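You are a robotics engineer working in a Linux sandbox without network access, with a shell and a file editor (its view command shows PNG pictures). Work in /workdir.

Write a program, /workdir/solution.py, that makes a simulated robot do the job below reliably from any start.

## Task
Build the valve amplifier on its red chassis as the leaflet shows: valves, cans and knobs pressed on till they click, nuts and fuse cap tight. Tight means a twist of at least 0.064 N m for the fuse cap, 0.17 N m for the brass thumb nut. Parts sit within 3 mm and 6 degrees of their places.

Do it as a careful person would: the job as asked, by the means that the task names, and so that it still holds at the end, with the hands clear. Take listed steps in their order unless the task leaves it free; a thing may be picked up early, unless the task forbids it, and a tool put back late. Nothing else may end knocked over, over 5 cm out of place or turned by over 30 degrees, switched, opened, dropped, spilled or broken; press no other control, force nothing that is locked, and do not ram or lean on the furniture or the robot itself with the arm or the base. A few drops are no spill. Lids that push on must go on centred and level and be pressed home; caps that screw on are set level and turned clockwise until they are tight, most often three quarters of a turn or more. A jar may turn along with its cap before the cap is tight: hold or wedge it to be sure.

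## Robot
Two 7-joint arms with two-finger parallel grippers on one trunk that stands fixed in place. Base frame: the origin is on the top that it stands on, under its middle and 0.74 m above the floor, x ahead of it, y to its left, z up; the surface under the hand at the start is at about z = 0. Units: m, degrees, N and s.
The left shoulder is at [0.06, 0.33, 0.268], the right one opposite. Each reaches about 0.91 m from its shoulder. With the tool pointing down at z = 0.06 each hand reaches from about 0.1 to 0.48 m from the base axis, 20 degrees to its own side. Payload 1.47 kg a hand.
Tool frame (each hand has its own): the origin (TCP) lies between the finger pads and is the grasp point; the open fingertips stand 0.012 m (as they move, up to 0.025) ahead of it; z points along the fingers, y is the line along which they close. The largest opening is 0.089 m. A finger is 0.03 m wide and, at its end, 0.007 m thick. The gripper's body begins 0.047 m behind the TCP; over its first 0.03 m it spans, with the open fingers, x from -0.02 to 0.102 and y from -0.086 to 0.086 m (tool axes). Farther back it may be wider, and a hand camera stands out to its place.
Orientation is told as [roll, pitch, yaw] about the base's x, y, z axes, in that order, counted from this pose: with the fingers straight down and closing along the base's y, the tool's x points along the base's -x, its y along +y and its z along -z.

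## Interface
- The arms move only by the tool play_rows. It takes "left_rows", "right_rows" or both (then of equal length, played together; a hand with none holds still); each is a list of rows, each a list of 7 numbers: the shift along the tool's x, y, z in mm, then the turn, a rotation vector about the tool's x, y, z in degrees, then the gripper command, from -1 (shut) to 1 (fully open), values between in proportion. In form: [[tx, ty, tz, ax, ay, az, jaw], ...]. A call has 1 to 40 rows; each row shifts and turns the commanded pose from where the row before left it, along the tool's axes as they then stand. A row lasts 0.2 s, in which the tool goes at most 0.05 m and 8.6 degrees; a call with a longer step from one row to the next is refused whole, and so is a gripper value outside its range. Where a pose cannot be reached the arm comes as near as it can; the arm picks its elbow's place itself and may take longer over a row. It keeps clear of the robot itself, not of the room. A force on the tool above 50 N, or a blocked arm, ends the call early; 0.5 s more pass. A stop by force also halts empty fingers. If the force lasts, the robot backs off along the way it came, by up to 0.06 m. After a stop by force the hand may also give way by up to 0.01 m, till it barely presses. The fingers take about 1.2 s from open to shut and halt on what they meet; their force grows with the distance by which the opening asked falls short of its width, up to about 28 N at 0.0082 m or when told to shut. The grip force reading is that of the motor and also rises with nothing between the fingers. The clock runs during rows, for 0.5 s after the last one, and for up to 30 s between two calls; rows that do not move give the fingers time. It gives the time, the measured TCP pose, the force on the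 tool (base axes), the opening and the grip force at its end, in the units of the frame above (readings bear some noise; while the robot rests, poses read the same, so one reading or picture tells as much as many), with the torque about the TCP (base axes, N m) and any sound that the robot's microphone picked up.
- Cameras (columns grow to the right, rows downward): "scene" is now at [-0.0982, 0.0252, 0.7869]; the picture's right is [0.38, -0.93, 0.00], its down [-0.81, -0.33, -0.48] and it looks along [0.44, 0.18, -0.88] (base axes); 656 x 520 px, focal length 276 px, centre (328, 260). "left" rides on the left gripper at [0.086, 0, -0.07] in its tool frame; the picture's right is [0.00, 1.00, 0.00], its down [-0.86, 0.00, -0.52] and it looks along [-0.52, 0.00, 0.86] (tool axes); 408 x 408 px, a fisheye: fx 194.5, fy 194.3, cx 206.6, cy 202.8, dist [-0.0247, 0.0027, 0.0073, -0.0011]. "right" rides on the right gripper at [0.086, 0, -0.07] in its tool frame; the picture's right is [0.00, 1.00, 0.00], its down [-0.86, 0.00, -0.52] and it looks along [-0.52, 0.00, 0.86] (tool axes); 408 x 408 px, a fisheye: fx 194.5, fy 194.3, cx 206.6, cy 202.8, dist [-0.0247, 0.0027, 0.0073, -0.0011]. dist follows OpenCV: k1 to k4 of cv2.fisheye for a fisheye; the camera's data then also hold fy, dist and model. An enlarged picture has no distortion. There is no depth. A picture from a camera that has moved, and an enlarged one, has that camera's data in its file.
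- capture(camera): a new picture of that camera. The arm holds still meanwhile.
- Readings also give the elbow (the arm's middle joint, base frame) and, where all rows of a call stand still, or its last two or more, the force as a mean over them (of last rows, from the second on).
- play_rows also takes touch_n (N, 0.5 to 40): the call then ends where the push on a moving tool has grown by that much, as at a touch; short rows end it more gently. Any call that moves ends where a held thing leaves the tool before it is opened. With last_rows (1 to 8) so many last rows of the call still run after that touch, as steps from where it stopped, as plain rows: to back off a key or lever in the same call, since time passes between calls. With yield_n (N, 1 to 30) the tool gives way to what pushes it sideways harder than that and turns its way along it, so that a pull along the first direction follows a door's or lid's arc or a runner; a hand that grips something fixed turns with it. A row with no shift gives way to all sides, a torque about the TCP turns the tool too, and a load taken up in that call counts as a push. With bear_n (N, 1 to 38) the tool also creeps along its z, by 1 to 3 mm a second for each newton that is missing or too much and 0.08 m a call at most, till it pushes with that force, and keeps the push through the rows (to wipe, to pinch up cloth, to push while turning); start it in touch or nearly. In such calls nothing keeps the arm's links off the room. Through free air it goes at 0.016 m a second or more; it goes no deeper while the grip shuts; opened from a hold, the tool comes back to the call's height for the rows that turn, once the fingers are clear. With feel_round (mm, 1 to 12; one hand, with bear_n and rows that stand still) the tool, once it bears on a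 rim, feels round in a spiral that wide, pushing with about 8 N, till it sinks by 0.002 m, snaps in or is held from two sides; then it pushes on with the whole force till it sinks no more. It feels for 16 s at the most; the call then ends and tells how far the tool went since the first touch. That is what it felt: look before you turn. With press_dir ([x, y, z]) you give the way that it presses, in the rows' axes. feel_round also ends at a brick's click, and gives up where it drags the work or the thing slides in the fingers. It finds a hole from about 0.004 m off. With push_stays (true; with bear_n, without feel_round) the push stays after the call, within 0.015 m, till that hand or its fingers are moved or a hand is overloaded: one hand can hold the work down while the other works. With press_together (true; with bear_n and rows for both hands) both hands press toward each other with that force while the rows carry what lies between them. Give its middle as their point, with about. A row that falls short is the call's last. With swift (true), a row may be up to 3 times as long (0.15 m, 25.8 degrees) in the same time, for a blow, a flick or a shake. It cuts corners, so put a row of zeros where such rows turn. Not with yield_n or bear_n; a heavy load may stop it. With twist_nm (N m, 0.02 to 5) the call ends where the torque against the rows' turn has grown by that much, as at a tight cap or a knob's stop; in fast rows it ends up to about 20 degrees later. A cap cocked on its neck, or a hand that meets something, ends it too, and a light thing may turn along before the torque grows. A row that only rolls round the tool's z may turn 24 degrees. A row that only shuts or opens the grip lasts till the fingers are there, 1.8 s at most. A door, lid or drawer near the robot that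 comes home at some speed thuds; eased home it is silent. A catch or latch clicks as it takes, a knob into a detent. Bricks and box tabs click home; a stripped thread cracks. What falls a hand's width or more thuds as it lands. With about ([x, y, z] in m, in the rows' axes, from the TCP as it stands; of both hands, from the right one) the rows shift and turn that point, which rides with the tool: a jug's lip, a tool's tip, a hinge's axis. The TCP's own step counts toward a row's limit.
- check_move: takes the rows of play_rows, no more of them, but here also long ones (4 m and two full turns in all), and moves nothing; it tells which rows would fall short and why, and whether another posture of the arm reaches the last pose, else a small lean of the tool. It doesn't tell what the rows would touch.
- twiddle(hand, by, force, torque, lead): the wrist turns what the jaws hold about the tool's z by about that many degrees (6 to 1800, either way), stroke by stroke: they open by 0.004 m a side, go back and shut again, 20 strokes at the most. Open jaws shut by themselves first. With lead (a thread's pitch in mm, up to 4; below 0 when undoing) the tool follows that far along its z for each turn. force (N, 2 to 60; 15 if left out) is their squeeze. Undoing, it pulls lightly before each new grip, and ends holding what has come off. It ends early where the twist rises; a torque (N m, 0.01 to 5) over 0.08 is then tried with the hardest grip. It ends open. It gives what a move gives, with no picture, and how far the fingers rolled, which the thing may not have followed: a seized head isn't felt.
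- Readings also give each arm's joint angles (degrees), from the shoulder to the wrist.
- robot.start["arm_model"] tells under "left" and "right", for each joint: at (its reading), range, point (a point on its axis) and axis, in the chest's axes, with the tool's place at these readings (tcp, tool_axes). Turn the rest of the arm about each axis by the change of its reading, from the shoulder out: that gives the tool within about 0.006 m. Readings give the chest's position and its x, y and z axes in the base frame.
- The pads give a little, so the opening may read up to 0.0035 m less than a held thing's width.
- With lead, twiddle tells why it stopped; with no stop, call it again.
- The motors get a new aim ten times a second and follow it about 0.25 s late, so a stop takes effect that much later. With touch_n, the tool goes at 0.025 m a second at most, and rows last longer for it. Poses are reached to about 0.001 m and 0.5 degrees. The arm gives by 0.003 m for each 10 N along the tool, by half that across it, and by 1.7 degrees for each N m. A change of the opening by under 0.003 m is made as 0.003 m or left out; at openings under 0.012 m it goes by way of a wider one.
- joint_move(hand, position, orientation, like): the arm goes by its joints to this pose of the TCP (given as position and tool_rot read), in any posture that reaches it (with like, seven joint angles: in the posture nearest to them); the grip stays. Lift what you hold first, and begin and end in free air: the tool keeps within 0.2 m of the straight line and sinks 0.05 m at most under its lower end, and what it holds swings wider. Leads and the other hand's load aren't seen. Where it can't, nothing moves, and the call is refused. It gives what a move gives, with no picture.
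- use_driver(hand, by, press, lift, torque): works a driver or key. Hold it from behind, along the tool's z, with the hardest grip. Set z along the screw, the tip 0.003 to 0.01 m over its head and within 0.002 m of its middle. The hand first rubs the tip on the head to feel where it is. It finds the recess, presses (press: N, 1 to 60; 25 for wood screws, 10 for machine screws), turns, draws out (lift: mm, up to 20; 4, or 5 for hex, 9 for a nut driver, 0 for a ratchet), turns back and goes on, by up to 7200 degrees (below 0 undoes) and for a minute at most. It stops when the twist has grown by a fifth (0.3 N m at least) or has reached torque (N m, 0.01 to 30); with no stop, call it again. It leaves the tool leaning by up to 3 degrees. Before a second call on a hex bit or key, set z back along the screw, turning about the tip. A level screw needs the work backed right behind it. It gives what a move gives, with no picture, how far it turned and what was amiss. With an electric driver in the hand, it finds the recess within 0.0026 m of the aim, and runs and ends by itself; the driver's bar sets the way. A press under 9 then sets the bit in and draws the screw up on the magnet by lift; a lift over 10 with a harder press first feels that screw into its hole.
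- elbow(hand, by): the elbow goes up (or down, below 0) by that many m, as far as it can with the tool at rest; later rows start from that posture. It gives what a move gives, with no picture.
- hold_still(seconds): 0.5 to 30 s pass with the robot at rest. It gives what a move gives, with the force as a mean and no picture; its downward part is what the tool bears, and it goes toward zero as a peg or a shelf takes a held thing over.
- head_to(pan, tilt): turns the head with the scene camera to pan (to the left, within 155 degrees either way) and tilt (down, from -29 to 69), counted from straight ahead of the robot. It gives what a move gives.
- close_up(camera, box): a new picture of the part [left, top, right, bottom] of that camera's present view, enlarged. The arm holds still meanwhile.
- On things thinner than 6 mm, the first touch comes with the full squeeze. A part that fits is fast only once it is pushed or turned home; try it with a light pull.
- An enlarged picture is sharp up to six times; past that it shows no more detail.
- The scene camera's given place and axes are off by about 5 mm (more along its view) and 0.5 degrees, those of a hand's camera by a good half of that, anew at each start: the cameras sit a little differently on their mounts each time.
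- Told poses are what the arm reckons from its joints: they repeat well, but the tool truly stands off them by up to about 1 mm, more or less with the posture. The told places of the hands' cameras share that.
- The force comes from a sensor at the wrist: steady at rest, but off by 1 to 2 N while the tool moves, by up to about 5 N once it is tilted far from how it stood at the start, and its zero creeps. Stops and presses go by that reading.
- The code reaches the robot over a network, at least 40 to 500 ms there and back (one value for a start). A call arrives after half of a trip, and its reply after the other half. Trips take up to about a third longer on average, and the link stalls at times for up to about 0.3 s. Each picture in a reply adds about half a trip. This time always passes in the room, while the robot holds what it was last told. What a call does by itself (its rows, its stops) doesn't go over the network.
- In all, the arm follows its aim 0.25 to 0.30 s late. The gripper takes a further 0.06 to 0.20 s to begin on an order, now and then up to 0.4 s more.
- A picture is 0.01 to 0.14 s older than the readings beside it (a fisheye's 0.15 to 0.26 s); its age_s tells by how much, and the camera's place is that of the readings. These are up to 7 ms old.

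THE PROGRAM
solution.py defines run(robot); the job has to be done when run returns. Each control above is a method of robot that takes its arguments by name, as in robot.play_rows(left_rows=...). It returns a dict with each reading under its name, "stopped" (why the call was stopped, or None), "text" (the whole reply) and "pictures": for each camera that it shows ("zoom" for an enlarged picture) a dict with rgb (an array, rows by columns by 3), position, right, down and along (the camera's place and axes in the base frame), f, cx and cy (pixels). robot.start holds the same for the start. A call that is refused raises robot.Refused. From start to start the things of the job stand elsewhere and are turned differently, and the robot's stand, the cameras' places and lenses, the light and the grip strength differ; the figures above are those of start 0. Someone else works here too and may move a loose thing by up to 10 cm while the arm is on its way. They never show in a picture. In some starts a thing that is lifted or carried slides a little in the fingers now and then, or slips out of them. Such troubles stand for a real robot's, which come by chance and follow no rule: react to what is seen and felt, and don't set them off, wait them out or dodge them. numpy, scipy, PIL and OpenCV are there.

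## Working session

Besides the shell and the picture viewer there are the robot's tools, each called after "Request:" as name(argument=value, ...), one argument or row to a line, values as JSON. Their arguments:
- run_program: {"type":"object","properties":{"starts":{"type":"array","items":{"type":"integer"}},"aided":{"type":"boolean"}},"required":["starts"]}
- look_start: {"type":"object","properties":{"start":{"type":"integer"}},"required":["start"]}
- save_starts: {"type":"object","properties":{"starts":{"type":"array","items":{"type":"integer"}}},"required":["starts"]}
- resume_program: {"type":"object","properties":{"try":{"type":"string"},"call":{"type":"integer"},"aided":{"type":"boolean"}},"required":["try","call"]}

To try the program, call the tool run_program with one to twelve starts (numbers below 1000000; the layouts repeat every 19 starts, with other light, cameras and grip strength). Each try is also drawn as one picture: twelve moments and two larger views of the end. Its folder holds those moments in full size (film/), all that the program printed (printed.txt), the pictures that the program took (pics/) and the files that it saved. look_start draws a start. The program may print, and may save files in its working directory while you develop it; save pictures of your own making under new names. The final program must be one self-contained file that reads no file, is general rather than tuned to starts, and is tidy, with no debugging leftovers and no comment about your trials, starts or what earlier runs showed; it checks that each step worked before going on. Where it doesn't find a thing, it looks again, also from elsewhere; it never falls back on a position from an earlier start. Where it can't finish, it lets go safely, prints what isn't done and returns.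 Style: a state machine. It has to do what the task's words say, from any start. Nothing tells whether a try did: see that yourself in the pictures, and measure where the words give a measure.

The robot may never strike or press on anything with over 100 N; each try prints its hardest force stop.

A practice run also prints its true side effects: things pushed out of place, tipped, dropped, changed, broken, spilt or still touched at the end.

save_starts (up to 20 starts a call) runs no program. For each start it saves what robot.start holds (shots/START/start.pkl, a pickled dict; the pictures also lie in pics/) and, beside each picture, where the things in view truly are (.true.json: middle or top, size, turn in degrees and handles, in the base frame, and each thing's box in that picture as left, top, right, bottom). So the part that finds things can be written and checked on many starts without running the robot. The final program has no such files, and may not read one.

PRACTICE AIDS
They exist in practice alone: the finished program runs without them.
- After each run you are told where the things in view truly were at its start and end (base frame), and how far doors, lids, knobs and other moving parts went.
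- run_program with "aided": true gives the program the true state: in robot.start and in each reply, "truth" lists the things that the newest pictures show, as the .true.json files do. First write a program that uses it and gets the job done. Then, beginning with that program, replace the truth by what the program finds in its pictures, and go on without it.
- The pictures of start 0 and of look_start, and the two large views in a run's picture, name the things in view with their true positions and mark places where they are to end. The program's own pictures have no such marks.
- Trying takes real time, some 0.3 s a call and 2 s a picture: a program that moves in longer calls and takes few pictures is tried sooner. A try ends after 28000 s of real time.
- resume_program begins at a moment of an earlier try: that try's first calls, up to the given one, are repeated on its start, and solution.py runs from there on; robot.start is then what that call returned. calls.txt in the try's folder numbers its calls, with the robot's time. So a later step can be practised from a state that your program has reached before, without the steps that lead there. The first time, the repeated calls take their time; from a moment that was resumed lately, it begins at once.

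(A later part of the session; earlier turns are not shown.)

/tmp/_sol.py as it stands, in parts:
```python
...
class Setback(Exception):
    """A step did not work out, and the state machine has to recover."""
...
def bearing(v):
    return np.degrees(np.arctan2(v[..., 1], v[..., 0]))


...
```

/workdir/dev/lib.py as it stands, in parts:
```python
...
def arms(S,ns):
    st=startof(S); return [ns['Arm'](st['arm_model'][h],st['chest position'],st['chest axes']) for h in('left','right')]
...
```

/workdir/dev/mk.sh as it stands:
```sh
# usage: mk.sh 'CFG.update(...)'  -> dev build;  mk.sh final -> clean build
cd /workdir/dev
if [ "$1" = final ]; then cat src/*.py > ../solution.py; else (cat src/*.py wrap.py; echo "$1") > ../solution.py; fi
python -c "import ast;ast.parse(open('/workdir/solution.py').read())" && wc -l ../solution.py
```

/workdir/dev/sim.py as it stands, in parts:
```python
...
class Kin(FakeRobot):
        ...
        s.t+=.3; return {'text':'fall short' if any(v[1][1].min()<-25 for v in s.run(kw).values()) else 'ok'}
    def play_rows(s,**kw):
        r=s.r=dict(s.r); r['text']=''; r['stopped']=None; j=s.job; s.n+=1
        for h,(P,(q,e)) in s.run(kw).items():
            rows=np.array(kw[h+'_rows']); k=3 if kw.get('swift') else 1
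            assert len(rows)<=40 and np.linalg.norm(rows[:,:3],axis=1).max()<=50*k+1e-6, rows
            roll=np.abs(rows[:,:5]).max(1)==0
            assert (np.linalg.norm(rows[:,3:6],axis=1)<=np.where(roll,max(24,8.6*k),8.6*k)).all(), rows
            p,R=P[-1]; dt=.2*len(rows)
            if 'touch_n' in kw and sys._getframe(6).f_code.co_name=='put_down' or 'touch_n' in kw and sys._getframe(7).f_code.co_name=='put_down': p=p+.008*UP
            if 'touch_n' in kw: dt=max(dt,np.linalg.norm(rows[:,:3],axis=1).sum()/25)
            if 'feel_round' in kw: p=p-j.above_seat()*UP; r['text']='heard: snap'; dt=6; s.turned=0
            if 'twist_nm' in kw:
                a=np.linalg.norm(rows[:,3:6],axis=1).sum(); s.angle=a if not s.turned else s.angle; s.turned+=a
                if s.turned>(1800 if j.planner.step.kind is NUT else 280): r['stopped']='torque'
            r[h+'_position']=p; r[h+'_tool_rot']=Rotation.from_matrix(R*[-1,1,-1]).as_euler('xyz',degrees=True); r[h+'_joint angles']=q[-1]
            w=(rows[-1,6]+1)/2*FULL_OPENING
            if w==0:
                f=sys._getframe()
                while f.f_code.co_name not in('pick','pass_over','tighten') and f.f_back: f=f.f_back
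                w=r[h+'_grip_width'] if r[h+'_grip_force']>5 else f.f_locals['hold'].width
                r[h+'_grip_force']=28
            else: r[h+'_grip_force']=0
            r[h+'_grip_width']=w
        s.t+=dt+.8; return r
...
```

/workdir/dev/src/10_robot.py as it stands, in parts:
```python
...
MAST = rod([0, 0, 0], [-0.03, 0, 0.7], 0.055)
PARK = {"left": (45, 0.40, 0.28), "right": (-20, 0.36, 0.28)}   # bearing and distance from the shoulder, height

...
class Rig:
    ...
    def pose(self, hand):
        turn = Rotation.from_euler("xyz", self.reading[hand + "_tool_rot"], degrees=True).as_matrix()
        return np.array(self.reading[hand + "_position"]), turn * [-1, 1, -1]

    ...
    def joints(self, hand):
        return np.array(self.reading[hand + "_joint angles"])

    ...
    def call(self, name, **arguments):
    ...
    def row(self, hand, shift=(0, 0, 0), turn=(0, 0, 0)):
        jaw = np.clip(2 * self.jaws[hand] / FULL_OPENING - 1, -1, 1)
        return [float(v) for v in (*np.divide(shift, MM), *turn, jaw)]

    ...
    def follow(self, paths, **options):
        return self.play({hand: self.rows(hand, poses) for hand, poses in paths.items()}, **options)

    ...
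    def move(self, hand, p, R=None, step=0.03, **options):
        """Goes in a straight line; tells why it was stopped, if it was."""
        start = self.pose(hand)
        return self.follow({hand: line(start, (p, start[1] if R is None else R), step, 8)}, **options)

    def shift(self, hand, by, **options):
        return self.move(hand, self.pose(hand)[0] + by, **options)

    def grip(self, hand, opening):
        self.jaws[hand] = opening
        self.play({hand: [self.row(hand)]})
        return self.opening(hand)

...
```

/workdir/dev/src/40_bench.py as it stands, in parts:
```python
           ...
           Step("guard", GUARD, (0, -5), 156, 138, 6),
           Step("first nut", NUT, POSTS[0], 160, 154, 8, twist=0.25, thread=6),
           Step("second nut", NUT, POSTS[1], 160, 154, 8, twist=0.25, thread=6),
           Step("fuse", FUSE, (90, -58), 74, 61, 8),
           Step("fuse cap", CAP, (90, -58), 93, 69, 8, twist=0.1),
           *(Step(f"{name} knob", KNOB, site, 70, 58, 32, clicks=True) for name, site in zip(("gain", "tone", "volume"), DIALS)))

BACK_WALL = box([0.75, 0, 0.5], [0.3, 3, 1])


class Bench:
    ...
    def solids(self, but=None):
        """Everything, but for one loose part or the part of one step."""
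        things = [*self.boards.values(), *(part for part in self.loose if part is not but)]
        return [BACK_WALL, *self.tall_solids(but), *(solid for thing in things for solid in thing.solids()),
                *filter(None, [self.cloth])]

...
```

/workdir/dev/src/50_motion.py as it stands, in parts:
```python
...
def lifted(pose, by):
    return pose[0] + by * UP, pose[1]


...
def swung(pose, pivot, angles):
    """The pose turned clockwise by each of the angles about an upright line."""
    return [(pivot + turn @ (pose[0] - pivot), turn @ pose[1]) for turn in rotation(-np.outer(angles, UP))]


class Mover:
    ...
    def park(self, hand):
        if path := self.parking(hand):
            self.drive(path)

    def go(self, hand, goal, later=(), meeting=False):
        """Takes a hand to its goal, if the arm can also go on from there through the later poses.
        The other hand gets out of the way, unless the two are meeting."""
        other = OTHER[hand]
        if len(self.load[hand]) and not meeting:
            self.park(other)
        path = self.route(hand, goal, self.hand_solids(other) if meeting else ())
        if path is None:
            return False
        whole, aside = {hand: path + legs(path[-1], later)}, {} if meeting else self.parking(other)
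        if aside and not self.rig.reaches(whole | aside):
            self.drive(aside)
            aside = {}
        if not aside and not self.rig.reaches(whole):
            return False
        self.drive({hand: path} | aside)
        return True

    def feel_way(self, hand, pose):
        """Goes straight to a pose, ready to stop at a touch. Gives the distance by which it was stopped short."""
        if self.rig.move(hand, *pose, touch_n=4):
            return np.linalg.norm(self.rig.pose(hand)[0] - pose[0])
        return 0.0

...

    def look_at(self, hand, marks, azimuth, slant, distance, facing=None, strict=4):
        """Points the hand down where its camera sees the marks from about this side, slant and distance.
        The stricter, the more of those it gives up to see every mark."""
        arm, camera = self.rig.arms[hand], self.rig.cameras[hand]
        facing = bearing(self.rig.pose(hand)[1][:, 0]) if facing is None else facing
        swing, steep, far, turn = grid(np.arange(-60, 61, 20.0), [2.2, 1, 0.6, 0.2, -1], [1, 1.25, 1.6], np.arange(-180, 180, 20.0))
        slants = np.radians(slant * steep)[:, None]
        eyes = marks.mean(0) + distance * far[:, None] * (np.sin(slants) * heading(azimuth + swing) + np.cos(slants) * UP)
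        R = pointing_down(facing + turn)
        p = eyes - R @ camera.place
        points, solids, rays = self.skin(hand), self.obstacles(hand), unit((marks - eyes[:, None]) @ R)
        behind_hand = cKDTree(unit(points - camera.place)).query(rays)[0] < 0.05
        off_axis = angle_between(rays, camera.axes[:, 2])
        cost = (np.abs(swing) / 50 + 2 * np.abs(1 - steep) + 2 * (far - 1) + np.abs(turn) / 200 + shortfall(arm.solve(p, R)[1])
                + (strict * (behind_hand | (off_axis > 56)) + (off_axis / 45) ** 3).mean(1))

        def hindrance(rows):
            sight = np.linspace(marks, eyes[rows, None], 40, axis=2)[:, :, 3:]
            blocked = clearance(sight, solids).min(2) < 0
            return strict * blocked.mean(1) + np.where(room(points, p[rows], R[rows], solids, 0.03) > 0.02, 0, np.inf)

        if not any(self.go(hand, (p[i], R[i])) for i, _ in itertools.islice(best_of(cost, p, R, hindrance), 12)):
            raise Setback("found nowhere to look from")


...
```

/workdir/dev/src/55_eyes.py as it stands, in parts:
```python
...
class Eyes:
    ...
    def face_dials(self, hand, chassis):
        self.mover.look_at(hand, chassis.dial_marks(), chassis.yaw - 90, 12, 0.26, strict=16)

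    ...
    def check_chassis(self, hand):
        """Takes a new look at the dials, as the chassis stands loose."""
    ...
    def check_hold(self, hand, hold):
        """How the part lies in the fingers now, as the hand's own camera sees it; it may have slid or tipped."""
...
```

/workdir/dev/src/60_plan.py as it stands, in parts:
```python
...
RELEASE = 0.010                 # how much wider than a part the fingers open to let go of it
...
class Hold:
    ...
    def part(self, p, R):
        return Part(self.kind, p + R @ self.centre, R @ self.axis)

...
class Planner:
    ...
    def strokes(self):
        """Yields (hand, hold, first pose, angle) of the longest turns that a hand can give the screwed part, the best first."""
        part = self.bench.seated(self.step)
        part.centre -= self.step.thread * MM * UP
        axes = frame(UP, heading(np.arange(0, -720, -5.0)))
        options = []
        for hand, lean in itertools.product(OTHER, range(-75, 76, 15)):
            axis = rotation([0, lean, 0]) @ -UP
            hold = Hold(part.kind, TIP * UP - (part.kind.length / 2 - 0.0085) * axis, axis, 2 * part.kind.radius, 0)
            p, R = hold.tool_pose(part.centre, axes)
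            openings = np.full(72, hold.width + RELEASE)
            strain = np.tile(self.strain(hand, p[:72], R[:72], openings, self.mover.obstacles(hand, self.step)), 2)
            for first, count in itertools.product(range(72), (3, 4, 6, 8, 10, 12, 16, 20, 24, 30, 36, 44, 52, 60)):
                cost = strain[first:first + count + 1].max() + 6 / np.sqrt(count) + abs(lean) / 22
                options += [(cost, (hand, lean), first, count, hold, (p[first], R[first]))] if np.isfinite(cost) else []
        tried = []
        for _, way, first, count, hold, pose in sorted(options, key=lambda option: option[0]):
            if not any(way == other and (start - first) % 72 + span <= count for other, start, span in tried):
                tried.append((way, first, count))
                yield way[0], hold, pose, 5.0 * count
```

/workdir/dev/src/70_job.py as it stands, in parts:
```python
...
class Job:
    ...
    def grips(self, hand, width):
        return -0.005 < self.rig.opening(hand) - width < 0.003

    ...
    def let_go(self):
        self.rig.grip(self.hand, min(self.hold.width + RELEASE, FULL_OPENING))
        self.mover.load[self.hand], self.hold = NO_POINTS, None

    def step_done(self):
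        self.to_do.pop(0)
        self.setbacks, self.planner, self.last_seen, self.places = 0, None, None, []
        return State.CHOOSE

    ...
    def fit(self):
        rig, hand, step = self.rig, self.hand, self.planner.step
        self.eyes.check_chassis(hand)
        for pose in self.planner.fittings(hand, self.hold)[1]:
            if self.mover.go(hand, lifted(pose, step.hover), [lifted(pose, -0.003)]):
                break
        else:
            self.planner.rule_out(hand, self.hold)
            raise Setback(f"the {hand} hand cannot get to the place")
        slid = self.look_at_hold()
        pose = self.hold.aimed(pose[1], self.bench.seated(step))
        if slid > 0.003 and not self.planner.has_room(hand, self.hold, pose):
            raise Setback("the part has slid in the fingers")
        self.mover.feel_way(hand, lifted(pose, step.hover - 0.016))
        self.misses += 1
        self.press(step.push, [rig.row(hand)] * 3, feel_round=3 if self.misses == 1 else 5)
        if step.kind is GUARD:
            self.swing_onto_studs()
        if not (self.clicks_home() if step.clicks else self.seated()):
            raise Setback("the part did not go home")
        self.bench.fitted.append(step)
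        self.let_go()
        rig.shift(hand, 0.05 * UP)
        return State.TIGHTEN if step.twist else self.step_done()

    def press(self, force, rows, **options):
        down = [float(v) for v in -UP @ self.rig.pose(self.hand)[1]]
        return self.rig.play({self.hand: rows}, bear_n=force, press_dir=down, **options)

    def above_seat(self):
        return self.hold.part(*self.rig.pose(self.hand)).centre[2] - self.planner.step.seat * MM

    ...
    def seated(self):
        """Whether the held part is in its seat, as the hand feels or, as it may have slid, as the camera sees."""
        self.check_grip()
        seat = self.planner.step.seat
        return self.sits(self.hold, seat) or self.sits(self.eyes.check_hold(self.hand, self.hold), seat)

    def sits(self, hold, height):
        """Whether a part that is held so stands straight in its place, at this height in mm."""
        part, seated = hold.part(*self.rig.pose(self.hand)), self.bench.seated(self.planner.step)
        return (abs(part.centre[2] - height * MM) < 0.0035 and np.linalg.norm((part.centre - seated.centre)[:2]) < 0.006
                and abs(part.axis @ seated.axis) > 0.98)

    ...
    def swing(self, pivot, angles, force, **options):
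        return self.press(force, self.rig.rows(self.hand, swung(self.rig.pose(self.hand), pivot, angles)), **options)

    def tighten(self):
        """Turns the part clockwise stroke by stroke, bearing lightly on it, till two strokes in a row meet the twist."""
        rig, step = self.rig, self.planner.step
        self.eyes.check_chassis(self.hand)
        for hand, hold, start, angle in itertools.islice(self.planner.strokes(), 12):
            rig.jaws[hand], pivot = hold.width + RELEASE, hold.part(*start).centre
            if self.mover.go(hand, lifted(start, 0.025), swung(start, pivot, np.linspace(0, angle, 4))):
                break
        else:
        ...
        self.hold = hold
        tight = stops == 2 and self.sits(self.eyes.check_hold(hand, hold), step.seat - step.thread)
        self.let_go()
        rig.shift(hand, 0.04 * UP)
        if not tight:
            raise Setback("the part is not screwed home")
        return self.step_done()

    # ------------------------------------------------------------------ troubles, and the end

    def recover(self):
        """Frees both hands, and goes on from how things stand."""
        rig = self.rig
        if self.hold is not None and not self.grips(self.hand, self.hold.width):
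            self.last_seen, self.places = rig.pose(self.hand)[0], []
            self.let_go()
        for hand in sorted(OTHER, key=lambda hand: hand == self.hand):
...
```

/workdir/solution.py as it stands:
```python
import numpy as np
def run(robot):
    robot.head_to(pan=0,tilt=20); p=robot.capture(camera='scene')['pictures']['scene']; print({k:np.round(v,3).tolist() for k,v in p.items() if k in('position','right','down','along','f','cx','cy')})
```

```bash
cd /workdir; sed -n '/^def run(robot)/,$p' runs/022_start111/solution.py | tail -50; cat runs/022_start111/printed.txt | head -40; sed -n '/^def run(robot)/,$p' runs/024_start105/solution.py | tail -40
```

```text
def run(robot):
    Job(robot).run()
import re
np.set_printoptions(precision=1,suppress=True,linewidth=250)
def expA(robot):
    rig=Rig.__new__(Rig); rig.robot=robot; rig.jaws={'left':0,'right':.08}
    rig.reading=robot.hold_still(seconds=.5); h='left'; p0,R0=rig.pose(h); p0=p0+[.0023,.0011,0]
    def tr():
        t=[t for t in robot.close_up(camera=h,box=[150,200,260,310])['truth'] if t['name']=='fuse'][0]; return (np.array(t['centre'])*1e3).astype(int).tolist(),t['tilt']
    for k,(f,w) in enumerate([(3,3)]*6+[(2,3)]*3+[(4,4)]*5):
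        d=heading(137.5*k)*(.0012,.002,.0026)[k%3]
        rig.move(h,p0+d,R0); rig.move(h,p0+d-.017*UP,R0,step=.004); t0=rig.reading['time']; a=rig.pose(h)[0]
        rig.play({h:[rig.row(h)]*3},bear_n=f,press_dir=[float(v) for v in -UP@R0],feel_round=w)
        print(f,w,d[:2]*1e3,f"{rig.reading['time']-t0:.0f}s",(rig.pose(h)[0]-p0)*1e3,rig.force(h),re.findall(r'touch: (\[.*?\])',rig.reading['text']),(rig.reading['stopped'] or '')[29:70],tr(),end=' ')
        rig.shift(h,.025*UP,step=.004); print(tr())
def expB(robot):
    rig=Rig(robot); b=Bench(rig.arms.values()); m=Mover(rig,b)
    t=[t for t in robot.start['truth'] if 'chassis' in t['name']][0]; b.chassis=c=Chassis(*t['centre'][:2],t['yaw']); b.lost=False; b.leaflet=box([.6,.19,.135],[.2,.45,.27])
    site=c.at([90,-58,101]); print(site*1e3,c.yaw)
    for park in((45,.4,.28),(20,.36,.4),(0,.33,.4),(-10,.3,.4),(0,.45,.45),(75,.5,.28),(100,.5,.28),(120,.5,.3)):
        PARK['left']=park
        try: m.park('right'); m.park('left')
        except Setback as e: print(park,e); continue
        o=f'{park} q{rig.joints("left")[:4].round()}'
        for nm,base in(('over',c.yaw+90),('away',c.yaw-90)):
            A=np.arange(-30,31,10); s=(np.array([.2,.0,.2]),pointing_down(base-30))
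            if not m.go('right',s): o+=' nogo'; continue
            poses=[(site+.06*UP,pointing_down(base-30))]+[(site,pointing_down(base+a)) for a in A]
            tx=robot.check_move(right_rows=rig.rows('right',poses))['text']; o+=f" | {nm} j7={rig.arms['right'].solve(*stacked(poses[4:5]))[0][0,6]:.0f} "+re.sub(r'right hand would fall short: |the arm would |; another.*| m and.*','',tx)
        print(o)
def run(robot): (expB if 'arm_model' in robot.start and robot.start.get('time',0)<1 else expA)(robot)
3 3 [1.2 0. ] 6s [  0.6   0.8 -33.6] [0.2 0.6 0.6] ['[-0.001, 0.0006, -0.0141]']  it sank and bears again, or is held from ([199, 269, 61], 2) ([199, 269, 86], 2)
3 3 [-1.5  1.4] 6s [ -0.6   1.1 -33.8] [0.3 0.8 0.6] ['[0.001, -0.0012, -0.014]']  it sank and bears again, or is held from ([198, 269, 61], 0) ([198, 269, 86], 0)
3 3 [ 0.2 -2.6] 10s [  1.1   1.6 -33.9] [0.1 0.6 0.5] ['[0.0, 0.004, -0.0141]']  it sank and bears again, or is held from ([199, 270, 61], 3) ([200, 270, 86], 3)
3 3 [0.7 1. ] 6s [  0.7   1.3 -33.8] [0.  0.4 0.6] ['[-0.0009, -0.0003, -0.0141]']  it sank and bears again, or is held from ([199, 269, 61], 2) ([199, 269, 86], 2)
3 3 [-2.  -0.3] 7s [  0.    1.  -33.5] [0.2 0.7 0.2] ['[0.0024, 0.0015, -0.0139]']  it sank and bears again, or is held from ([199, 269, 61], 2) ([198, 270, 86], 2)
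3 3 [ 2.2 -1.4] 9s [  1.4   1.2 -33.7] [0.1 0.5 0.5] ['[-0.001, 0.0022, -0.0141]']  it sank and bears again, or is held from ([199, 269, 61], 3) ([200, 269, 86], 3)
2 3 [-0.3  1.2] 23s [  0.8   1.7 -33.4] [-3.4  3.2 -0.7] ['[0.0008, -0.0004, 0.0005]']  ([199, 269, 62], 4) ([202, 269, 89], 4)
2 3 [-0.9 -1.8] 9s [  0.4   1.6 -34. ] [0.4 0.9 0.8] ['[0.0008, 0.0032, -0.0141]']  it sank and bears again, or is held from ([199, 270, 61], 3) ([199, 270, 86], 3)
2 3 [2.4 0.9] 6s [  0.5   2.  -34.1] [0.4 0.5 0.2] ['[-0.0021, 0.0012, -0.0141]']  it sank and bears again, or is held from ([199, 270, 61], 3) ([199, 270, 86], 3)
4 4 [-1.1  0.5] 5s [ -0.2   1.5 -34.2] [0.4 1.  1.2] ['[0.0002, 0.0011, -0.0139]']  it sank and bears again, or is held from ([198, 270, 61], 2) ([198, 270, 87], 2)
4 4 [ 0.8 -1.8] 9s [  1.1   1.5 -34.3] [0.2 0.5 0.6] ['[-0.0003, 0.0036, -0.0144]']  it sank and bears again, or is held from ([199, 269, 61], 3) ([200, 270, 86], 3)
4 4 [0.8 2.5] 20s [ -2.2   1.8 -35. ] [ 0.8 -0.2  6.2] ['[-0.0032, -0.0004, -0.0005]']  ([198, 270, 61], 4) ([196, 270, 84], 4)
4 4 [-1.  -0.6] 5s [ -1.7  -0.4 -34.9] [0.2 1.1 1. ] ['[-0.0004, 0.0006, -0.014]']  it sank and bears again, or is held from ([198, 269, 61], 4) ([197, 268, 86], 4)
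4 4 [ 2.  -0.4] 8s [ -0.5   0.5 -35.3] [-0.1  0.5  1.1] ['[-0.003, 0.0008, -0.0142]']  it sank and bears again, or is held from ([198, 269, 61], 2) ([198, 269, 86], 2)
def run(robot):
    Job(robot).run()
CH={100: (0.2744, 0.224, 269.6801), 101: (0.2523, 0.2243, 260.5717), 102: (0.306, 0.2224, 4.8145), 103: (0.3109, 0.1883, 173.7573), 104: (0.2748, 0.2252, 269.8245), 105: (0.2901, 0.2319, 213.236), 106: (0.2742, 0.2256, 270.0119), 107: (0.2749, 0.2243, 269.8668), 108: (0.3035, 0.2272, 15.5589), 109: (0.2742, 0.224, 269.774), 110: (0.2924, 0.2085, 22.6111), 111: (0.283, 0.2037, 175.8933), 112: (0.2995, 0.2553, 353.0025), 113: (0.2963, 0.2502, 177.6596), 114: (0.291, 0.206, 200.8415), 115: (0.285, 0.213, 270.143), 116: (0.2966, 0.196, 357.4258), 117: (0.2752, 0.2255, 269.9498), 118: (0.2904, 0.2052, 176.0523)}

import re
np.set_printoptions(precision=1,suppress=True,linewidth=250)
def run(robot):
    rig=Rig(robot); b=Bench(rig.arms.values()); m=Mover(rig,b)
    t=[t for t in robot.start['truth'] if 'chassis' in t['name']][0]; b.chassis=c=Chassis(*t['centre'][:2],t['yaw']); b.lost=False; b.leaflet=box([.6,.19,.135],[.2,.45,.27])
    PARK['left']=(45,.45,.28); m.park('right'); m.park('left'); q0=rig.arms['left'].solve(*stacked([m.park_pose('left')]))[0][0]; print(q0,rig.joints('left'))
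    P,Rr=rig.reading['left_position'],rig.reading['left_tool_rot']
    for j1 in (0,30,60,90,120,None):
        q=q0.copy()
        if j1 is not None: q[2]=q[0]-j1; q[0]=j1
        t0=rig.reading['time']
        try: rig.call('joint_move',hand='left',position=P,orientation=Rr,like=q.tolist())
        except Setback as e: print(j1,e); continue
        print('J1',j1,rig.joints('left'),rig.reading['left_position'],f"{rig.reading['time']-t0:.1f}s")
        if j1 is None: break
        for nm,off in(('over',90),('away',-90)):
            o=''
            m.go('right',(np.array([.22,.0,.2]),pointing_down(c.yaw+off)))
            for S in(105,114,103,111,113,118):
                k=Chassis(*CH[S]); site=k.at([90,-58,101]); base=k.yaw+off
                poses=[(site+z*UP,pointing_down(base)) for z in(.12,.09,.06,.03)]+[(site,pointing_down(base+a)) for a in(-20,0,20)]
                tx=robot.check_move(right_rows=rig.rows('right',poses))['text']; g=re.search(r'row ([\d, ]+) \(.*?(other arm|body|reach|limit).*?by ([\d.]+)',tx)
                o+=f" {S}:"+(g[1].replace(', ','')+g[2][0]+g[3] if g else 'ok' if 'every' in tx else tx[:80])
            print('  ',nm,o)
```

```bash
cd /workdir/dev/src; python - <<'EOF'
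import re
def sub(f,a,b):
    s=open(f).read(); assert s.count(a)==1,(f,a,s.count(a)); open(f,'w').write(s.replace(a,b))
sub('60_plan.py','TT * np','0.02 * np')
sub('10_robot.py','"left": (45, 0.40, 0.28)','"left": (45, 0.45, 0.28)')
sub('40_bench.py','BACK_WALL = box([0.75, 0, 0.5], [0.3, 3, 1])','BACK_WALL = box([0.75, 0, 0.5], [0.3, 3, 1])\nSHELF = box([0.65, 0, 0.8], [0.4, 3, 0.4])   # it overhangs the back of the bench')
sub('40_bench.py','return [BACK_WALL, *self','return [BACK_WALL, SHELF, *self')
sub('40_bench.py','POSTS[0], 160, 154, 8,','POSTS[0], 160, 154, 5,')
sub('40_bench.py','POSTS[1], 160, 154, 8,','POSTS[1], 160, 154, 5,')
sub('40_bench.py','74, 61, 8)','74, 61, 3)')
sub('40_bench.py','93, 69, 8, twist=0.1)','93, 69, 5, twist=0.14)')
sub('50_motion.py','''    def go(self, hand, goal''','''    def tuck(self, hand):
        """Parks a hand and turns its shoulder straight ahead, which leaves the other hand more room beside it."""
        rig = self.rig
        self.park(hand)
        q = rig.joints(hand)
        if abs(q[0]) > 10:
            q[0], q[2] = 0, q[0] + q[2]
            rig.call("joint_move", hand=hand, position=rig.reading[hand + "_position"],
                     orientation=rig.reading[hand + "_tool_rot"], like=q.tolist())

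    def go(self, hand, goal''')
sub('50_motion.py','if self.rig.move(hand, *pose, touch_n=4):','if self.rig.move(hand, *pose, step=0.003, touch_n=4):')
sub('50_motion.py','facing=None, strict=4):','facing=None, strict=4, field=56):')
sub('50_motion.py','The stricter, the more of those it gives up to see every mark."""','The stricter, the more of those it gives up to have every mark in sight and within the field (degrees)."""')
sub('50_motion.py','[2.2, 1, 0.6, 0.2, -1]','[2.2, 1, 0.6, 0.2, -1, -2.2]')
sub('50_motion.py','(off_axis > 56)','(off_axis > field)')
sub('55_eyes.py','12, 0.26, strict=16)','12, 0.26, strict=16, field=40)')
sub('60_plan.py','''            if not any(way == other and (start - first) % 72 + span <= count for other, start, span in tried):
''','''            alike = [(start - first) % 72 + span <= count for other, start, span in tried if other == way]
            if len(alike) < 3 and not any(alike):
''')
sub('70_job.py','''        self.press(step.push, [rig.row(hand)] * 3, feel_round=3 if self.misses == 1 else 5)
''','''        if not step.clicks:
            self.press(3, [rig.row(hand)] * int(step.hover / 0.003))
        if step.clicks or self.above_seat() > 0.003:
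            self.press(step.push, [rig.row(hand)] * 3, feel_round=3 if self.misses == 1 else 5)
''')
s=open('70_job.py').read()
a=s.index('    def tighten(self):'); b=s.index('    # ------------------------------------------------------------------ troubles')
s=s[:a]+'''    def reach_for_turning(self):
        """Puts open fingers round the part. Gives their hold on it, and where and how long their strokes are."""
        rig = self.rig
        self.eyes.check_chassis(self.hand)
        if np.linalg.norm(self.bench.seated(self.planner.step).centre - rig.arms["left"].foot) < 0.21:
            self.mover.tuck("left")
        for hand, hold, start, angle in itertools.islice(self.planner.strokes(), 30):
            rig.jaws[hand] = hold.width + RELEASE
            if self.mover.go(hand, lifted(start, 0.025), swung(start, hold.part(*start).centre, np.linspace(0, angle, 4))):
                self.hand = hand
                if self.mover.feel_way(hand, start) > 0.003:
                    raise Setback("the fingers met something on their way to the part")
                return hold, start, angle
        raise Setback("no hand can get at the part to turn it")

    def tighten(self):
        """Turns the part clockwise stroke by stroke, bearing lightly on it, till two strokes in a row meet the twist."""
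        hold, start, angle = self.reach_for_turning()
        rig, hand, step = self.rig, self.hand, self.planner.step
        stops = total = 0
        while stops < 2 and total < 3600:
            rig.grip(hand, 0)
            if not self.grips(hand, hold.width):
                self.bench.fitted.remove(step)
                self.last_seen = rig.pose(hand)[0]
                raise Setback("the part is not in its place")
            angles = np.arange(3, min(angle, 30) + 1, 3) if stops else np.linspace(0, angle, int(angle / 8.3) + 2)[1:]
            stops = stops + 1 if self.swing(hold.part(*rig.pose(hand)).centre, angles, 4, twist_nm=step.twist) else 0
            if stops < 2:
                start, turned = self.swing_back(hold, start, 22 if angle > 100 else 8)
                total += max(turned, 10)
        self.hold = hold
        tight = stops == 2 and self.sits(self.eyes.check_hold(hand, hold), step.seat - step.thread)
        self.let_go()
        rig.shift(hand, 0.04 * UP)
        if not tight:
            raise Setback("the part is not screwed home")
        return self.step_done()

    def swing_back(self, hold, start, pace):
        """Opens the fingers and takes them back to the start of a stroke, which is moved along their closing line
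        to where the part has drawn them. Gives that start, and the angle of the stroke."""
        rig, hand = self.rig, self.hand
        p, R = rig.pose(hand)
        start = start[0] + R[:, 1] * ((hold.part(p, R).centre - hold.part(*start).centre) @ R[:, 1]), start[1]
        turned = (bearing(start[1][:, 1]) - bearing(R[:, 1]) + 10) % 360 - 10
        rig.grip(hand, hold.width + RELEASE)
        angles = np.linspace(0, -turned, int(abs(turned) / pace) + 2)[1:]
        rig.follow({hand: swung(rig.pose(hand), hold.part(*rig.pose(hand)).centre, angles)}, swift=True)
        rig.move(hand, *start)
        return start, turned

'''+s[b:]
open('70_job.py','w').write(s)
EOF
cd ..; python - <<'EOF'
s=open('sim.py').read()
s=s.replace("    def play_rows(s,**kw):","""    def joint_move(s,hand,like,**kw):
        r=s.r=dict(s.r); r[hand+'_joint angles']=np.array(like); s.t+=2; return r
    def play_rows(s,**kw):""")
s=s.replace("            if 'feel_round' in kw: p=","            if 'feel_round' in kw or kw.get('bear_n')==3: p=")
open('sim.py','w').write(s)
EOF
bash mk.sh 'CFG.update(bad=5,tmax=1500)'; tail -12 ../runs/021_start105/log.txt | cut -c1-200; grep -n "== TIGHTEN\|== FIT" ../runs/021_start105/log.txt ../runs/021_start100/log.txt; (K=7 bash both.sh sim.py > /tmp/sim7.txt 2>&1 &)
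```

```text
2211 ../solution.py
   [141] SETBACK no hand can get at the part to turn it
   [141] == RECOVER fuse cap
   [141] cpu 0.0
   [141] == CHOOSE fuse cap
   [141] cpu 0.0
   [141] == TIGHTEN fuse cap
142 219.9 check_move left_rows=2  every row is in reach
143 223.1 play_rows left_rows=2 swift=True  L [241.6,267.0,228.9] [-0.6,0.2,-106.9] F[0.0,0.0,-0.3] T[0.01,0.01,-0.01] w33.2/0.0 q[-8,-65,20,160,17,85,71]
144 223.1 close_up camera=left 
   [144] CHASSIS 290.2 231.4 -146.60 ([0.29, 0.231, 0.077], -146.0) 
145 223.1 check_move left_rows=25  left hand would fall short: row 18, 19, 20, 21 (row 18: the arm would meet the robot's body; short by 0.005 m and 0.0 degrees; another posture of the arm reaches the
   [145] SETBACK no hand can get at the part to turn it
../runs/021_start105/log.txt:76:   [58] == FIT guard
../runs/021_start105/log.txt:111:   [79] == FIT fuse
../runs/021_start105/log.txt:162:   [110] == FIT fuse cap
../runs/021_start105/log.txt:177:   [121] == TIGHTEN fuse cap
../runs/021_start105/log.txt:188:   [125] == TIGHTEN fuse cap
../runs/021_start105/log.txt:199:   [129] == TIGHTEN fuse cap
../runs/021_start105/log.txt:210:   [133] == TIGHTEN fuse cap
../runs/021_start105/log.txt:221:   [137] == TIGHTEN fuse cap
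../runs/021_start105/log.txt:232:   [141] == TIGHTEN fuse cap
../runs/021_start100/log.txt:76:   [58] == FIT guard
../runs/021_start100/log.txt:111:   [79] == FIT fuse
../runs/021_start100/log.txt:165:   [113] == FIT fuse cap
../runs/021_start100/log.txt:180:   [124] == TIGHTEN fuse cap
```

```bash
cd /workdir/dev; cat src/35_vision.py
```

```text
# ---------------------------------------------------------------------------------------------- seeing

RANDOM = np.random.default_rng(0)


def tones(colours):
    """Brightness, yellowness, and redness beside the run from blue to yellow, all as logarithms."""
    red, green, blue = np.moveaxis(np.log(colours + 4), -1, 0)
    return np.stack([green, green - blue, red - green - 0.55 * (green - blue)], -1)


def likeness(values, colour):
    """From 0 to 1, how well tones fit a colour, given by its name or by its numbers in the table.
    Yellow counts as light, so that wood in shadow does not pass for a dark part."""
    values = values + values[..., 1:2] * np.float32([1.5, 0, 0])
    ranges = COLOUR_RANGES[list(COLOURS).index(colour) if isinstance(colour, str) else colour]
    inside = np.minimum(values - ranges[..., 0], ranges[..., 1] - values) * np.float32([3, 10, 14])
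    return np.clip(np.minimum(np.minimum(inside[..., 0], inside[..., 1]), inside[..., 2]) + 0.5, 0, 1)


class View:
    """Pictures taken from one place, laid together on a square of a plane (by default a level one)."""

    def __init__(self, pictures, camera, middle, half, step, axes=np.eye(3)):
        self.eye, self.step, self.axes = true_place(pictures[0], camera.error)[0], step, axes
        self.corner = middle - axes @ [half, half, 0]
        span = step * np.arange(2 * half / step)
        points = lattice(span, span, 0.0) @ axes.T + self.corner
        colours, depth = np.zeros(points.shape, np.float32), np.full(points.shape[:2], -np.inf)
        for picture in pictures:
            new, inside = resample(picture, camera.error, points)
            both = (inside > 0) & (depth > 0)
            if both.sum() > 500:
                new *= colours[both].sum() / new[both].sum()
            colours[inside > depth] = new[inside > depth]
            depth = np.maximum(depth, inside)
        self.colours = colours
        self.seen = (depth > 1).astype(np.uint8)
        self.levels = {}
        self.wood = self.wood_tones(camera.wood)

    def wood_tones(self, usual):
        """The tones of the bench top in this light, judged from what shows of it and of the mats."""
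        values = tones(blurred(self.colours, 2))[::4, ::4][self.seen[::4, ::4] > 0]
        values = np.vstack([values, values + [0.25, 0.56, 0.08]])
        values = values[(np.abs(values - usual) < [0.6, 0.13, 0.08]).all(1)]
        return np.float32(np.median(np.vstack([values, np.tile(usual, (300, 1))]), 0))

    def pixels(self, points):
        """Where points show, as (column, row)."""
        eye = np.float32((self.eye - self.corner) @ self.axes / self.step)
        rays = (np.float32(points) - np.float32(self.eye)) @ np.float32(self.axes)
        scale = eye[2] / np.maximum(-rays[..., 2], np.float32(0.005))
        return np.stack([rays[..., k] * scale + eye[k] for k in (1, 0)], -1)

    def hide(self, points):
        """Marks what lies behind the hull of the points as not seen."""
        points = points[(self.eye - points) @ self.axes[:, 2] > 0.005]
        if len(points):
            cv2.fillConvexPoly(self.seen, cv2.convexHull(np.clip(self.pixels(points), -2e4, 2e4).astype(np.int32)), 0)

    def shows(self, colour, points, blur):
        """From -1 to 1, how well the colour fits at each of a lattice of points; nought where they are not seen."""
        pixels = self.pixels(points)
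        return (2 * likeness(sampled(self.at_level(blur)[0], pixels), colour) - 1) * sampled(self.seen, pixels)

    def line_field(self):
        """The strength and doubled direction of the edges, each counted against those round it."""
        values = tones(blurred(self.colours, max(0.8, 0.4 * MM / self.step)))
        du, dv = (cv2.Sobel(values, -1, *order, scale=MM / self.step / 8) * np.float32([1, 2, 2]) for order in ((1, 0), (0, 1)))
        uu, uv, vv = (du * du).sum(-1), (du * dv).sum(-1), (dv * dv).sum(-1)
        scale = np.sqrt((uu + vv + 1e-6) * (blurred(uu + vv, 2.5 * MM / self.step) + 0.004))
        return np.stack([uu - vv, 2 * uv], -1) / scale[..., None]

    def at_level(self, blur):
        """The tones and the line field, softened."""
        if blur not in self.levels:
            sigma = blur / self.step
            self.levels[blur] = tones(blurred(self.colours, sigma)) - self.wood, blurred(self.line_field(), sigma)
        return self.levels[blur]


def sampled(image, pixels):
    return cv2.remap(image, pixels, None, cv2.INTER_LINEAR if image.dtype == np.float32 else cv2.INTER_NEAREST)


def agreement(kind, centres, axes, views, blur, by_colour=1.0):
    """For each pose of the kind, how well its lines and colours show in the views."""
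    sums, weights = np.zeros((2, 3, len(centres)))
    for view in views:
        own, (points, across, outline, faces, colours) = kind.showing(axes, unit(view.eye - centres))
        points, beside, faces = (view.pixels(some @ np.float32(np.swapaxes(own, 1, 2)) + np.float32(centres[:, None]))
                                 for some in (points, points + (2 * MM + blur) * across, faces))
        values, lines = view.at_level(blur)
        (u, v), (even, odd) = np.moveaxis(beside - points, -1, 0), np.moveaxis(sampled(lines, points), -1, 0)
        for k, (value, weight) in enumerate((
                ((even * (u * u - v * v) + odd * 2 * u * v) / (u * u + v * v + 1e-6), sampled(view.seen, points)),
                (likeness(sampled(values, faces), colours), sampled(view.seen, faces)),
                (likeness(sampled(values, beside), kind.colour), sampled(view.seen, beside) * outline))):
            sums[k] += (value * weight).mean(1)
            weights[k] += weight.mean(1)
    return np.array([1, by_colour, -0.7 * by_colour]) @ (sums / (weights + 0.1)) * (weights[0] / len(views)) ** 0.35


def refine(kind, measure, centres, axes, blur, rounds, turning=2.5):
    """Moves each pose uphill by trying others round it."""
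    for k in range(rounds):
        size = 1.3 * blur * 0.5 ** (k / rounds)
        shifts, turns = (np.concatenate([some, -some], 1) for some in RANDOM.normal(0, size, (2, len(centres), 24, 3)))
        tried_centres = centres[:, None] + shifts * [1, 1, 1.5]
        tried_axes = unit(axes[:, None] + turns * turning / kind.length)
        scores = measure(tried_centres.reshape(-1, 3), tried_axes.reshape(-1, 3), blur).reshape(-1, 48)
        weights = np.maximum(np.argsort(np.argsort(scores), 1) - 41, 0)[..., None] / 21
        centres, axes = (tried_centres * weights).sum(1), unit((tried_axes * weights).sum(1))
    return centres, axes, measure(centres, axes, blur)


def distinct(centres, axes, scores, count, apart):
    """The best poses, no two of them alike."""
    scores, chosen = scores.copy(), []
    while len(chosen) < count and np.isfinite(scores.max()):
        chosen.append(best := scores.argmax())
        near = np.linalg.norm(centres - centres[best], axis=1) < apart
        scores[near & (axes @ axes[best] > 0.85)] = -np.inf
        scores[near] -= 0.1
    return centres[chosen], axes[chosen]


def square(middle, half, step, z):
    span = np.arange(-half, half, step)
    return lattice(middle[0] + span, middle[1] + span, z)


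class Patch:
    """A square of the bench: views of it, and the heights of the things in it on which parts may rest."""

    def __init__(self, views, middle, half, supports=(), barred=()):
        self.views, self.middle, self.half = views, middle * [1, 1, 0], half
        self.spots = square(middle, half + 0.05, 0.002, 0)
        self.relief = np.zeros(self.spots.shape[:2])
        for solid, top in [(solid, solid.centre[2] + solid.half[2]) for solid in supports] + [(solid, 1) for solid in barred]:
            self.relief = np.maximum(self.relief, top * (solid.distance(self.spots + solid.centre[2] * UP) < -0.003))

    def holds(self, part):
        return np.abs(part.centre - self.middle)[:2].max() < self.half

    def ground(self, points):
        cells = np.clip(np.rint((points - self.spots[0, 0]) / 0.002), 0, len(self.relief) - 1).astype(int)
        return self.relief[cells[..., 0], cells[..., 1]]

    def afloat(self, kind, centres, axes):
        """How far each pose is above what lies under it."""
        points = centres[:, None] + kind.underside(axes)
        return (points[..., 2] - self.ground(points)).min(1)

    def round_guesses(self, kind):
        """Poses of the kind strewn over the places where its colour stands out."""
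        spots = square(self.middle, self.half, 0.002, 0.012)
        spots[..., 2] += np.minimum(self.ground(spots), DECK * MM)
        seen = sum(sampled(view.seen, view.pixels(spots)) for view in self.views)
        shows = (seen + sum(view.shows(kind.colour, spots, 2 * MM) for view in self.views)) / np.maximum(2 * seen, 1)
        weight = np.clip(blurred(shows, 2) - np.maximum(blurred(shows, 12), 0.2), 0, 0.3) + 1e-6
        count = int(np.clip(100 * weight.sum(), 3000, 20000))
        centres = spots.reshape(-1, 3)[spread_over(weight.ravel(), count)] + RANDOM.normal(0, 2 * MM, (count, 3))
        tilts = np.radians(RANDOM.choice([*kind.rests, kind.rests[0]], count))[:, None]
        axes = heading(RANDOM.uniform(0, 360, count)) * np.sin(tilts) + UP * np.cos(tilts)
        return centres - self.afloat(kind, centres, axes)[:, None] * UP, axes

    def rectangles(self, colour, length, width, z):
        """For each heading the place where such a rectangle is best filled with the colour; the best first."""
        spots = square(self.middle, self.half + 0.1, 0.004, z)
        shows = np.float32(sum(view.shows(colour, spots, 2 * MM) for view in self.views))
        offsets, found = square([0, 0], 0.182, 0.004, 0), []
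        for yaw in np.arange(0, 180, 2.0):
            inside = (np.abs(offsets @ rotation(yaw * UP)) < [length / 2, width / 2, 1]).all(-1)
            match = cv2.filter2D(shows, -1, np.float32(inside / inside.sum()), borderType=cv2.BORDER_CONSTANT)
            found += [(match.max(), spots.reshape(-1, 3)[match.argmax()], yaw + turn) for turn in (0, 180)]
        return sorted(found, key=lambda option: -option[0])

    def plate_guesses(self, kind):
        length, width = (np.array(kind.size[:2]) - 2 * kind.rim) * MM
        _, centres, yaws = zip(*self.rectangles(kind.colour, length, width, 0.018 if kind is GUARD else BOARD / 2))
        return np.array(centres), heading(np.array(yaws))

    def measure(self, kind, centres, axes, blur):
        """For each pose, its agreement with the views, less a toll if the kind is unlikely to rest so."""
        afloat = self.afloat(kind, centres, axes)
        toll = np.maximum(afloat - (0.01 if kind is GUARD else 0.003), 0) / 0.04 + np.maximum(-afloat - 0.001, 0) / 0.012
        toll += kind.doubt * np.clip(4 * np.abs(axes[:, 2]) - 1.2, 0, 1)
        toll += np.maximum(angle_between(axes, UP) - max(kind.rests) - 30, 0) / 60
        return agreement(kind, centres, axes, self.views, blur) - toll

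    def settled(self, part):
        """The part stood upright if it leans less than it could without falling, and lifted out of its ground."""
        kind, centres, axes = part.kind, part.centre[None], part.axis[None]
        if abs(part.axis[2]) > (0.93 if kind.length > 4 * kind.radius else 0.985):
            centres, axes, _ = refine(kind, partial(self.measure, kind), centres, np.sign(axes * UP), 0.6 * MM, 8, 0)
        return replace(part, centre=centres[0] - np.clip(self.afloat(kind, centres, axes)[0], -0.0015, 0) * UP, axis=axes[0])

    def candidates(self, kind, expected=()):
        """The likeliest poses of the kind, with those to which the expected parts lead; the best first."""
        measure = partial(self.measure, kind)
        centres, axes = self.round_guesses(kind) if isinstance(kind, Round) else self.plate_guesses(kind)
        scores = np.concatenate([measure(centres[k:k + 1000], axes[k:k + 1000], 2 * MM) for k in range(0, len(axes), 1000)])
        count = 10 if isinstance(kind, Round) and self.half > 0.1 else 3
        centres, axes = distinct(centres, axes, scores, 3 * count, 0.012)
        centres, axes = distinct(*refine(kind, measure, centres, axes, 2 * MM, 6), count, 0.008)
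        centres = np.vstack([centres, centres, *(part.centre for part in expected)])
        axes = np.vstack([axes, -axes, *(part.axis for part in expected)])
        centres, axes = distinct(*refine(kind, measure, centres, axes, MM, 10), count + 2 + len(expected), 0.005)
        found = [Part(kind, *pose) for pose in zip(*refine(kind, measure, centres, axes, 0.5 * MM, 8))]
        return sorted(found, key=lambda part: -part.score)

    def cloth(self):
        """A box round the green cloth, as far as it shows; or None."""
        spots = square(self.middle, self.half, 0.003, 0.015)
        green = np.uint8(sum(view.shows("green", spots, 2 * MM) for view in self.views) > 0.5)
        labels = cv2.connectedComponents(cv2.morphologyEx(green, cv2.MORPH_OPEN, disc(2)))[1]
        sizes = np.bincount(labels.ravel(), labels.ravel() > 0)
        if sizes.max() < 150:
            return None
        (x, y), size, yaw = cv2.minAreaRect(np.float32(spots[labels == sizes.argmax()][:, :2]))
        return box([x, y, 0.015], [*np.subtract(size, 0.015), 0.03], yaw)


def find_leaflet(view):
    """The leaflet as a solid that leans back from its foot, a 42 cm line between wood and paper; or None."""
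    along, depth = grid(np.linspace(-0.205, 0.205, 28), [0.004, 0.01])
    ends, back = grid([-1, 1], [0.004, 0.008, 0.012, 0.016])
    paper = np.r_[np.c_[depth, along], np.c_[back, 0.204 * ends]] @ np.eye(2, 3)
    wood = np.r_[np.c_[-depth, along], np.c_[back, 0.218 * ends]] @ np.eye(2, 3)
    x, y = grid(np.arange(0.36, 0.62, 0.003), np.arange(0.05, 0.35, 0.006))
    feet, best = np.c_[x, y, 0 * x], (0.3, None, None)
    for yaw in np.arange(-20, 21.0):
        inner, outer = (feet[:, None] + some @ rotation(yaw * UP).T for some in (paper, wood))
        scores = (view.shows("wood", outer, MM) + view.shows("cream", inner, MM) - view.shows("wood", inner, MM)).mean(1) / 3
        best = max(best, (scores.max(), feet[scores.argmax()], yaw), key=lambda option: option[0])
    if best[1] is None:
        return None
    axes = rotation(best[2] * UP) @ rotation([0, 24, 0])
    return Solid(best[1] + axes @ [0.05, 0, 0.14], axes, np.array([0.05, 0.215, 0.165]))
```

```bash
sleep 400; cat /tmp/a.txt /tmp/b.txt; tail -3 /tmp/a.err /tmp/b.err
```

```text
100 first nut  pick L phi-15[-5,39] lean15 | fit lean15 | tighten L 260 lean0 | t=175 cpu=8
100 gain knob  pick L phi-45[-10,37] lean45 | fit lean45 | t=493 cpu=40
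100 tone knob  pick L phi-45[-8,39] lean45 | fit lean45 | t=527 cpu=49
100 volume knob  pick L phi-30[-8,39] lean0 | fit lean30 | t=561 cpu=57
The amplifier is built.
100 t=565 calls=236 cpu=58 
101 gain knob  pick L phi-45[-8,39] lean45 | fit lean45 | t=495 cpu=42
Not done: tone knob, volume knob
101 t=672 calls=292 cpu=62  pick L phi180[-30,7] lean0 | put_down | pick L phi180[-32,5] lean0 | put_down | pick L phi180[-32,5] lean0 | put_down | pick L phi180[-32,5] lean0 | put_down | pick L phi180[-32,5] lean0 | put_down | pick L phi180[-32,5] lean0 | put_down | pick L phi165[-39,5] lean15 | put_down | pick L phi165[-37,6] lean15 | put_down |
The amplifier is built.
102 t=598 calls=252 cpu=44 
103 second nut  pick R phi30[-7,40] lean14 | fit lean30 | tighten L 300 lean0 | t=318 cpu=13
103 fuse  pick R phi-15[0,44] lean15 | fit lean15 | t=348 cpu=19
103 fuse cap  pick R phi-90[-35,-5] lean1 | pass_over phi15[0,44] | fit lean15 | tighten R 40 lean0 | t=469 cpu=26
103 tone knob  pick L phi-15[-8,36] lean15 | fit lean15 | t=533 cpu=37
The amplifier is built.
103 t=565 calls=237 cpu=42 
104 gain knob  pick L phi-45[-10,37] lean45 | fit lean45 | t=488 cpu=30
104 tone knob  pick L phi-45[-8,39] lean45 | fit lean45 | t=522 cpu=36
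104 volume knob  pick L phi30[-8,39] lean4 | fit lean30 | t=556 cpu=42
The amplifier is built.
104 t=560 calls=236 cpu=42 
105 second nut  pick R phi15[-6,37] lean36 | fit lean15 | tighten L 300 lean0 | t=335 cpu=13
105 fuse  pick L phi-45[1,49] lean45 | fit lean45 | t=369 cpu=18
105 fuse cap  pick R phi-90[-35,-5] lean2 | pass_over phi45[-1,46] | fit lean45 | tighten R 30 lean0 | t=500 cpu=25
105 gain knob  pick L phi165[-37,6] lean15 | put_down | pick R phi-165[-45,-2] lean15 | pass_over phi0[-1,36] | fit lean0 | t=574 cpu=33
105 volume knob  pick L phi30[-8,39] lean30 | fit lean30 | t=641 cpu=46
The amplifier is built.
105 t=643 calls=265 cpu=46 
106 gain knob  pick L phi-45[-10,37] lean45 | fit lean45 | t=497 cpu=30
106 tone knob  pick L phi-45[-10,37] lean45 | fit lean45 | t=531 cpu=36
106 volume knob  pick L phi-30[-8,39] lean30 | fit lean30 | t=565 cpu=42
The amplifier is built.
106 t=569 calls=236 cpu=42 
107 gain knob  pick L phi-45[-10,37] lean45 | fit lean45 | t=480 cpu=31
107 tone knob  pick L phi-45[-8,39] lean45 | fit lean45 | t=513 cpu=36
107 volume knob  pick L phi30[-8,39] lean30 | fit lean30 | t=549 cpu=42
The amplifier is built.
107 t=553 calls=228 cpu=42 
110 second nut  pick R phi-120[-23,21] lean29 | put_down | pick R phi-105[-37,1] lean15 | pass_over phi0[2,39] | fit lean0 | tighten L 260 lean0 | t=348 cpu=17
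110 tone knob  pick L phi-15[-6,37] lean15 | fit lean15 | t=555 cpu=48
The amplifier is built.
110 t=589 calls=254 cpu=57 
111 first nut  pick R phi45[-10,37] lean43 | fit lean45 | tighten L 300 lean0 | t=179 cpu=9
111 second nut  pick R phi-120[-23,21] lean29 | put_down | pick R phi-90[-28,2] lean10 | pass_over phi0[2,39] | fit lean0 | tighten L 260 lean0 | t=356 cpu=21
111 fuse  pick L phi-30[-1,46] lean30 | fit lean30 | t=390 cpu=28
111 fuse cap  pick R phi-90[-30,0] lean1 | pass_over phi-30[2,49] | fit lean30 | tighten R 40 lean0 | t=512 cpu=38
The amplifier is built.
111 t=623 calls=263 cpu=60 
112 gain knob  pick L phi-15[-8,36] lean15 | fit lean15 | t=525 cpu=32
The amplifier is built.
112 t=591 calls=269 cpu=43 
113 first nut  pick L phi-30[-7,40] lean23 | fit lean30 | tighten L 260 lean0 | t=172 cpu=7
113 second nut  pick R phi-120[-23,21] lean29 | put_down | pick R phi-90[-28,2] lean10 | pass_over phi0[2,39] | fit lean0 | tighten L 120 lean0 | t=393 cpu=15
113 fuse  pick L phi-15[0,44] lean15 | fit lean15 | t=427 cpu=21
113 fuse cap  pick R phi-90[-40,-10] lean3 | pass_over phi-30[-3,44] | fit lean30 | tighten R 40 lean0 | t=547 cpu=30
113 tone knob  pick L phi-15[-8,36] lean15 | fit lean15 | t=609 cpu=41
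113 volume knob  pick L phi-15[-8,36] lean15 | fit lean15 | t=640 cpu=48
The amplifier is built.
113 t=642 calls=296 cpu=48 
114 first nut  pick L phi15[-3,40] lean12 | fit lean15 | tighten L 260 lean0 | t=168 cpu=8
114 fuse  pick L phi-45[1,49] lean45 | fit lean45 | t=338 cpu=18
114 fuse cap  pick L phi-45[-17,30] lean48 | fit lean45 | tighten R 30 lean0 | t=454 cpu=25
114 gain knob  pick L phi-45[-12,36] lean30 | fit lean45 | t=488 cpu=31
The amplifier is built.
114 t=566 calls=247 cpu=43 
115 gain knob  pick L phi-45[-10,37] lean45 | fit lean45 | t=485 cpu=32
115 tone knob  pick L phi-45[-10,37] lean45 | fit lean45 | t=520 cpu=38
The amplifier is built.
115 t=558 calls=228 cpu=44 
The amplifier is built.
116 t=564 calls=236 cpu=42 
117 gain knob  pick L phi-45[-10,37] lean45 | fit lean45 | t=494 cpu=31
117 tone knob  pick L phi-45[-8,39] lean45 | fit lean45 | t=527 cpu=37
117 volume knob  pick L phi30[-8,39] lean30 | fit lean30 | t=562 cpu=42
The amplifier is built.
117 t=566 calls=236 cpu=42 
118 second nut  pick L phi15[-2,42] lean16 | fit lean15 | tighten L 260 lean0 | t=319 cpu=12
118 fuse  pick L phi-30[-1,46] lean30 | fit lean30 | t=353 cpu=17
118 fuse cap  pick R phi-90[-38,-8] lean10 | pass_over phi30[-3,44] | fit lean30 | tighten R 40 lean0 | t=476 cpu=25tail: option used in invalid context -- 3
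```

```bash
cd /workdir/dev; bash mk.sh "
CFG.update(bad=5,tmax=1000,steps=[7,10,11,12,13,14],virtual=[0,1,2,3,4,5,6])
_fin=Job.finish
def _finish(self):
    cap=LEAFLET[11]
    if not self.to_do and CFG.pop('strip',0):
        for tw in (.2,.27,.35,.45):
            object.__setattr__(cap,'twist',tw); self.to_do=[cap]; self.planner=Planner(self.rig,self.bench,self.mover,cap.kind,cap); print('strip',tw,DEV.n)
            try: self.tighten()
            except Setback as e: print(e); break
        self.to_do=[]
    return _fin(self)
Job.finish=_finish
_sv=Job.survey
def _survey(self):
    r=_sv(self); CFG['strip']=abs(wrap(self.bench.chassis.yaw+90))<3; return r
Job.survey=_survey
"
```

```text
2228 ../solution.py
```

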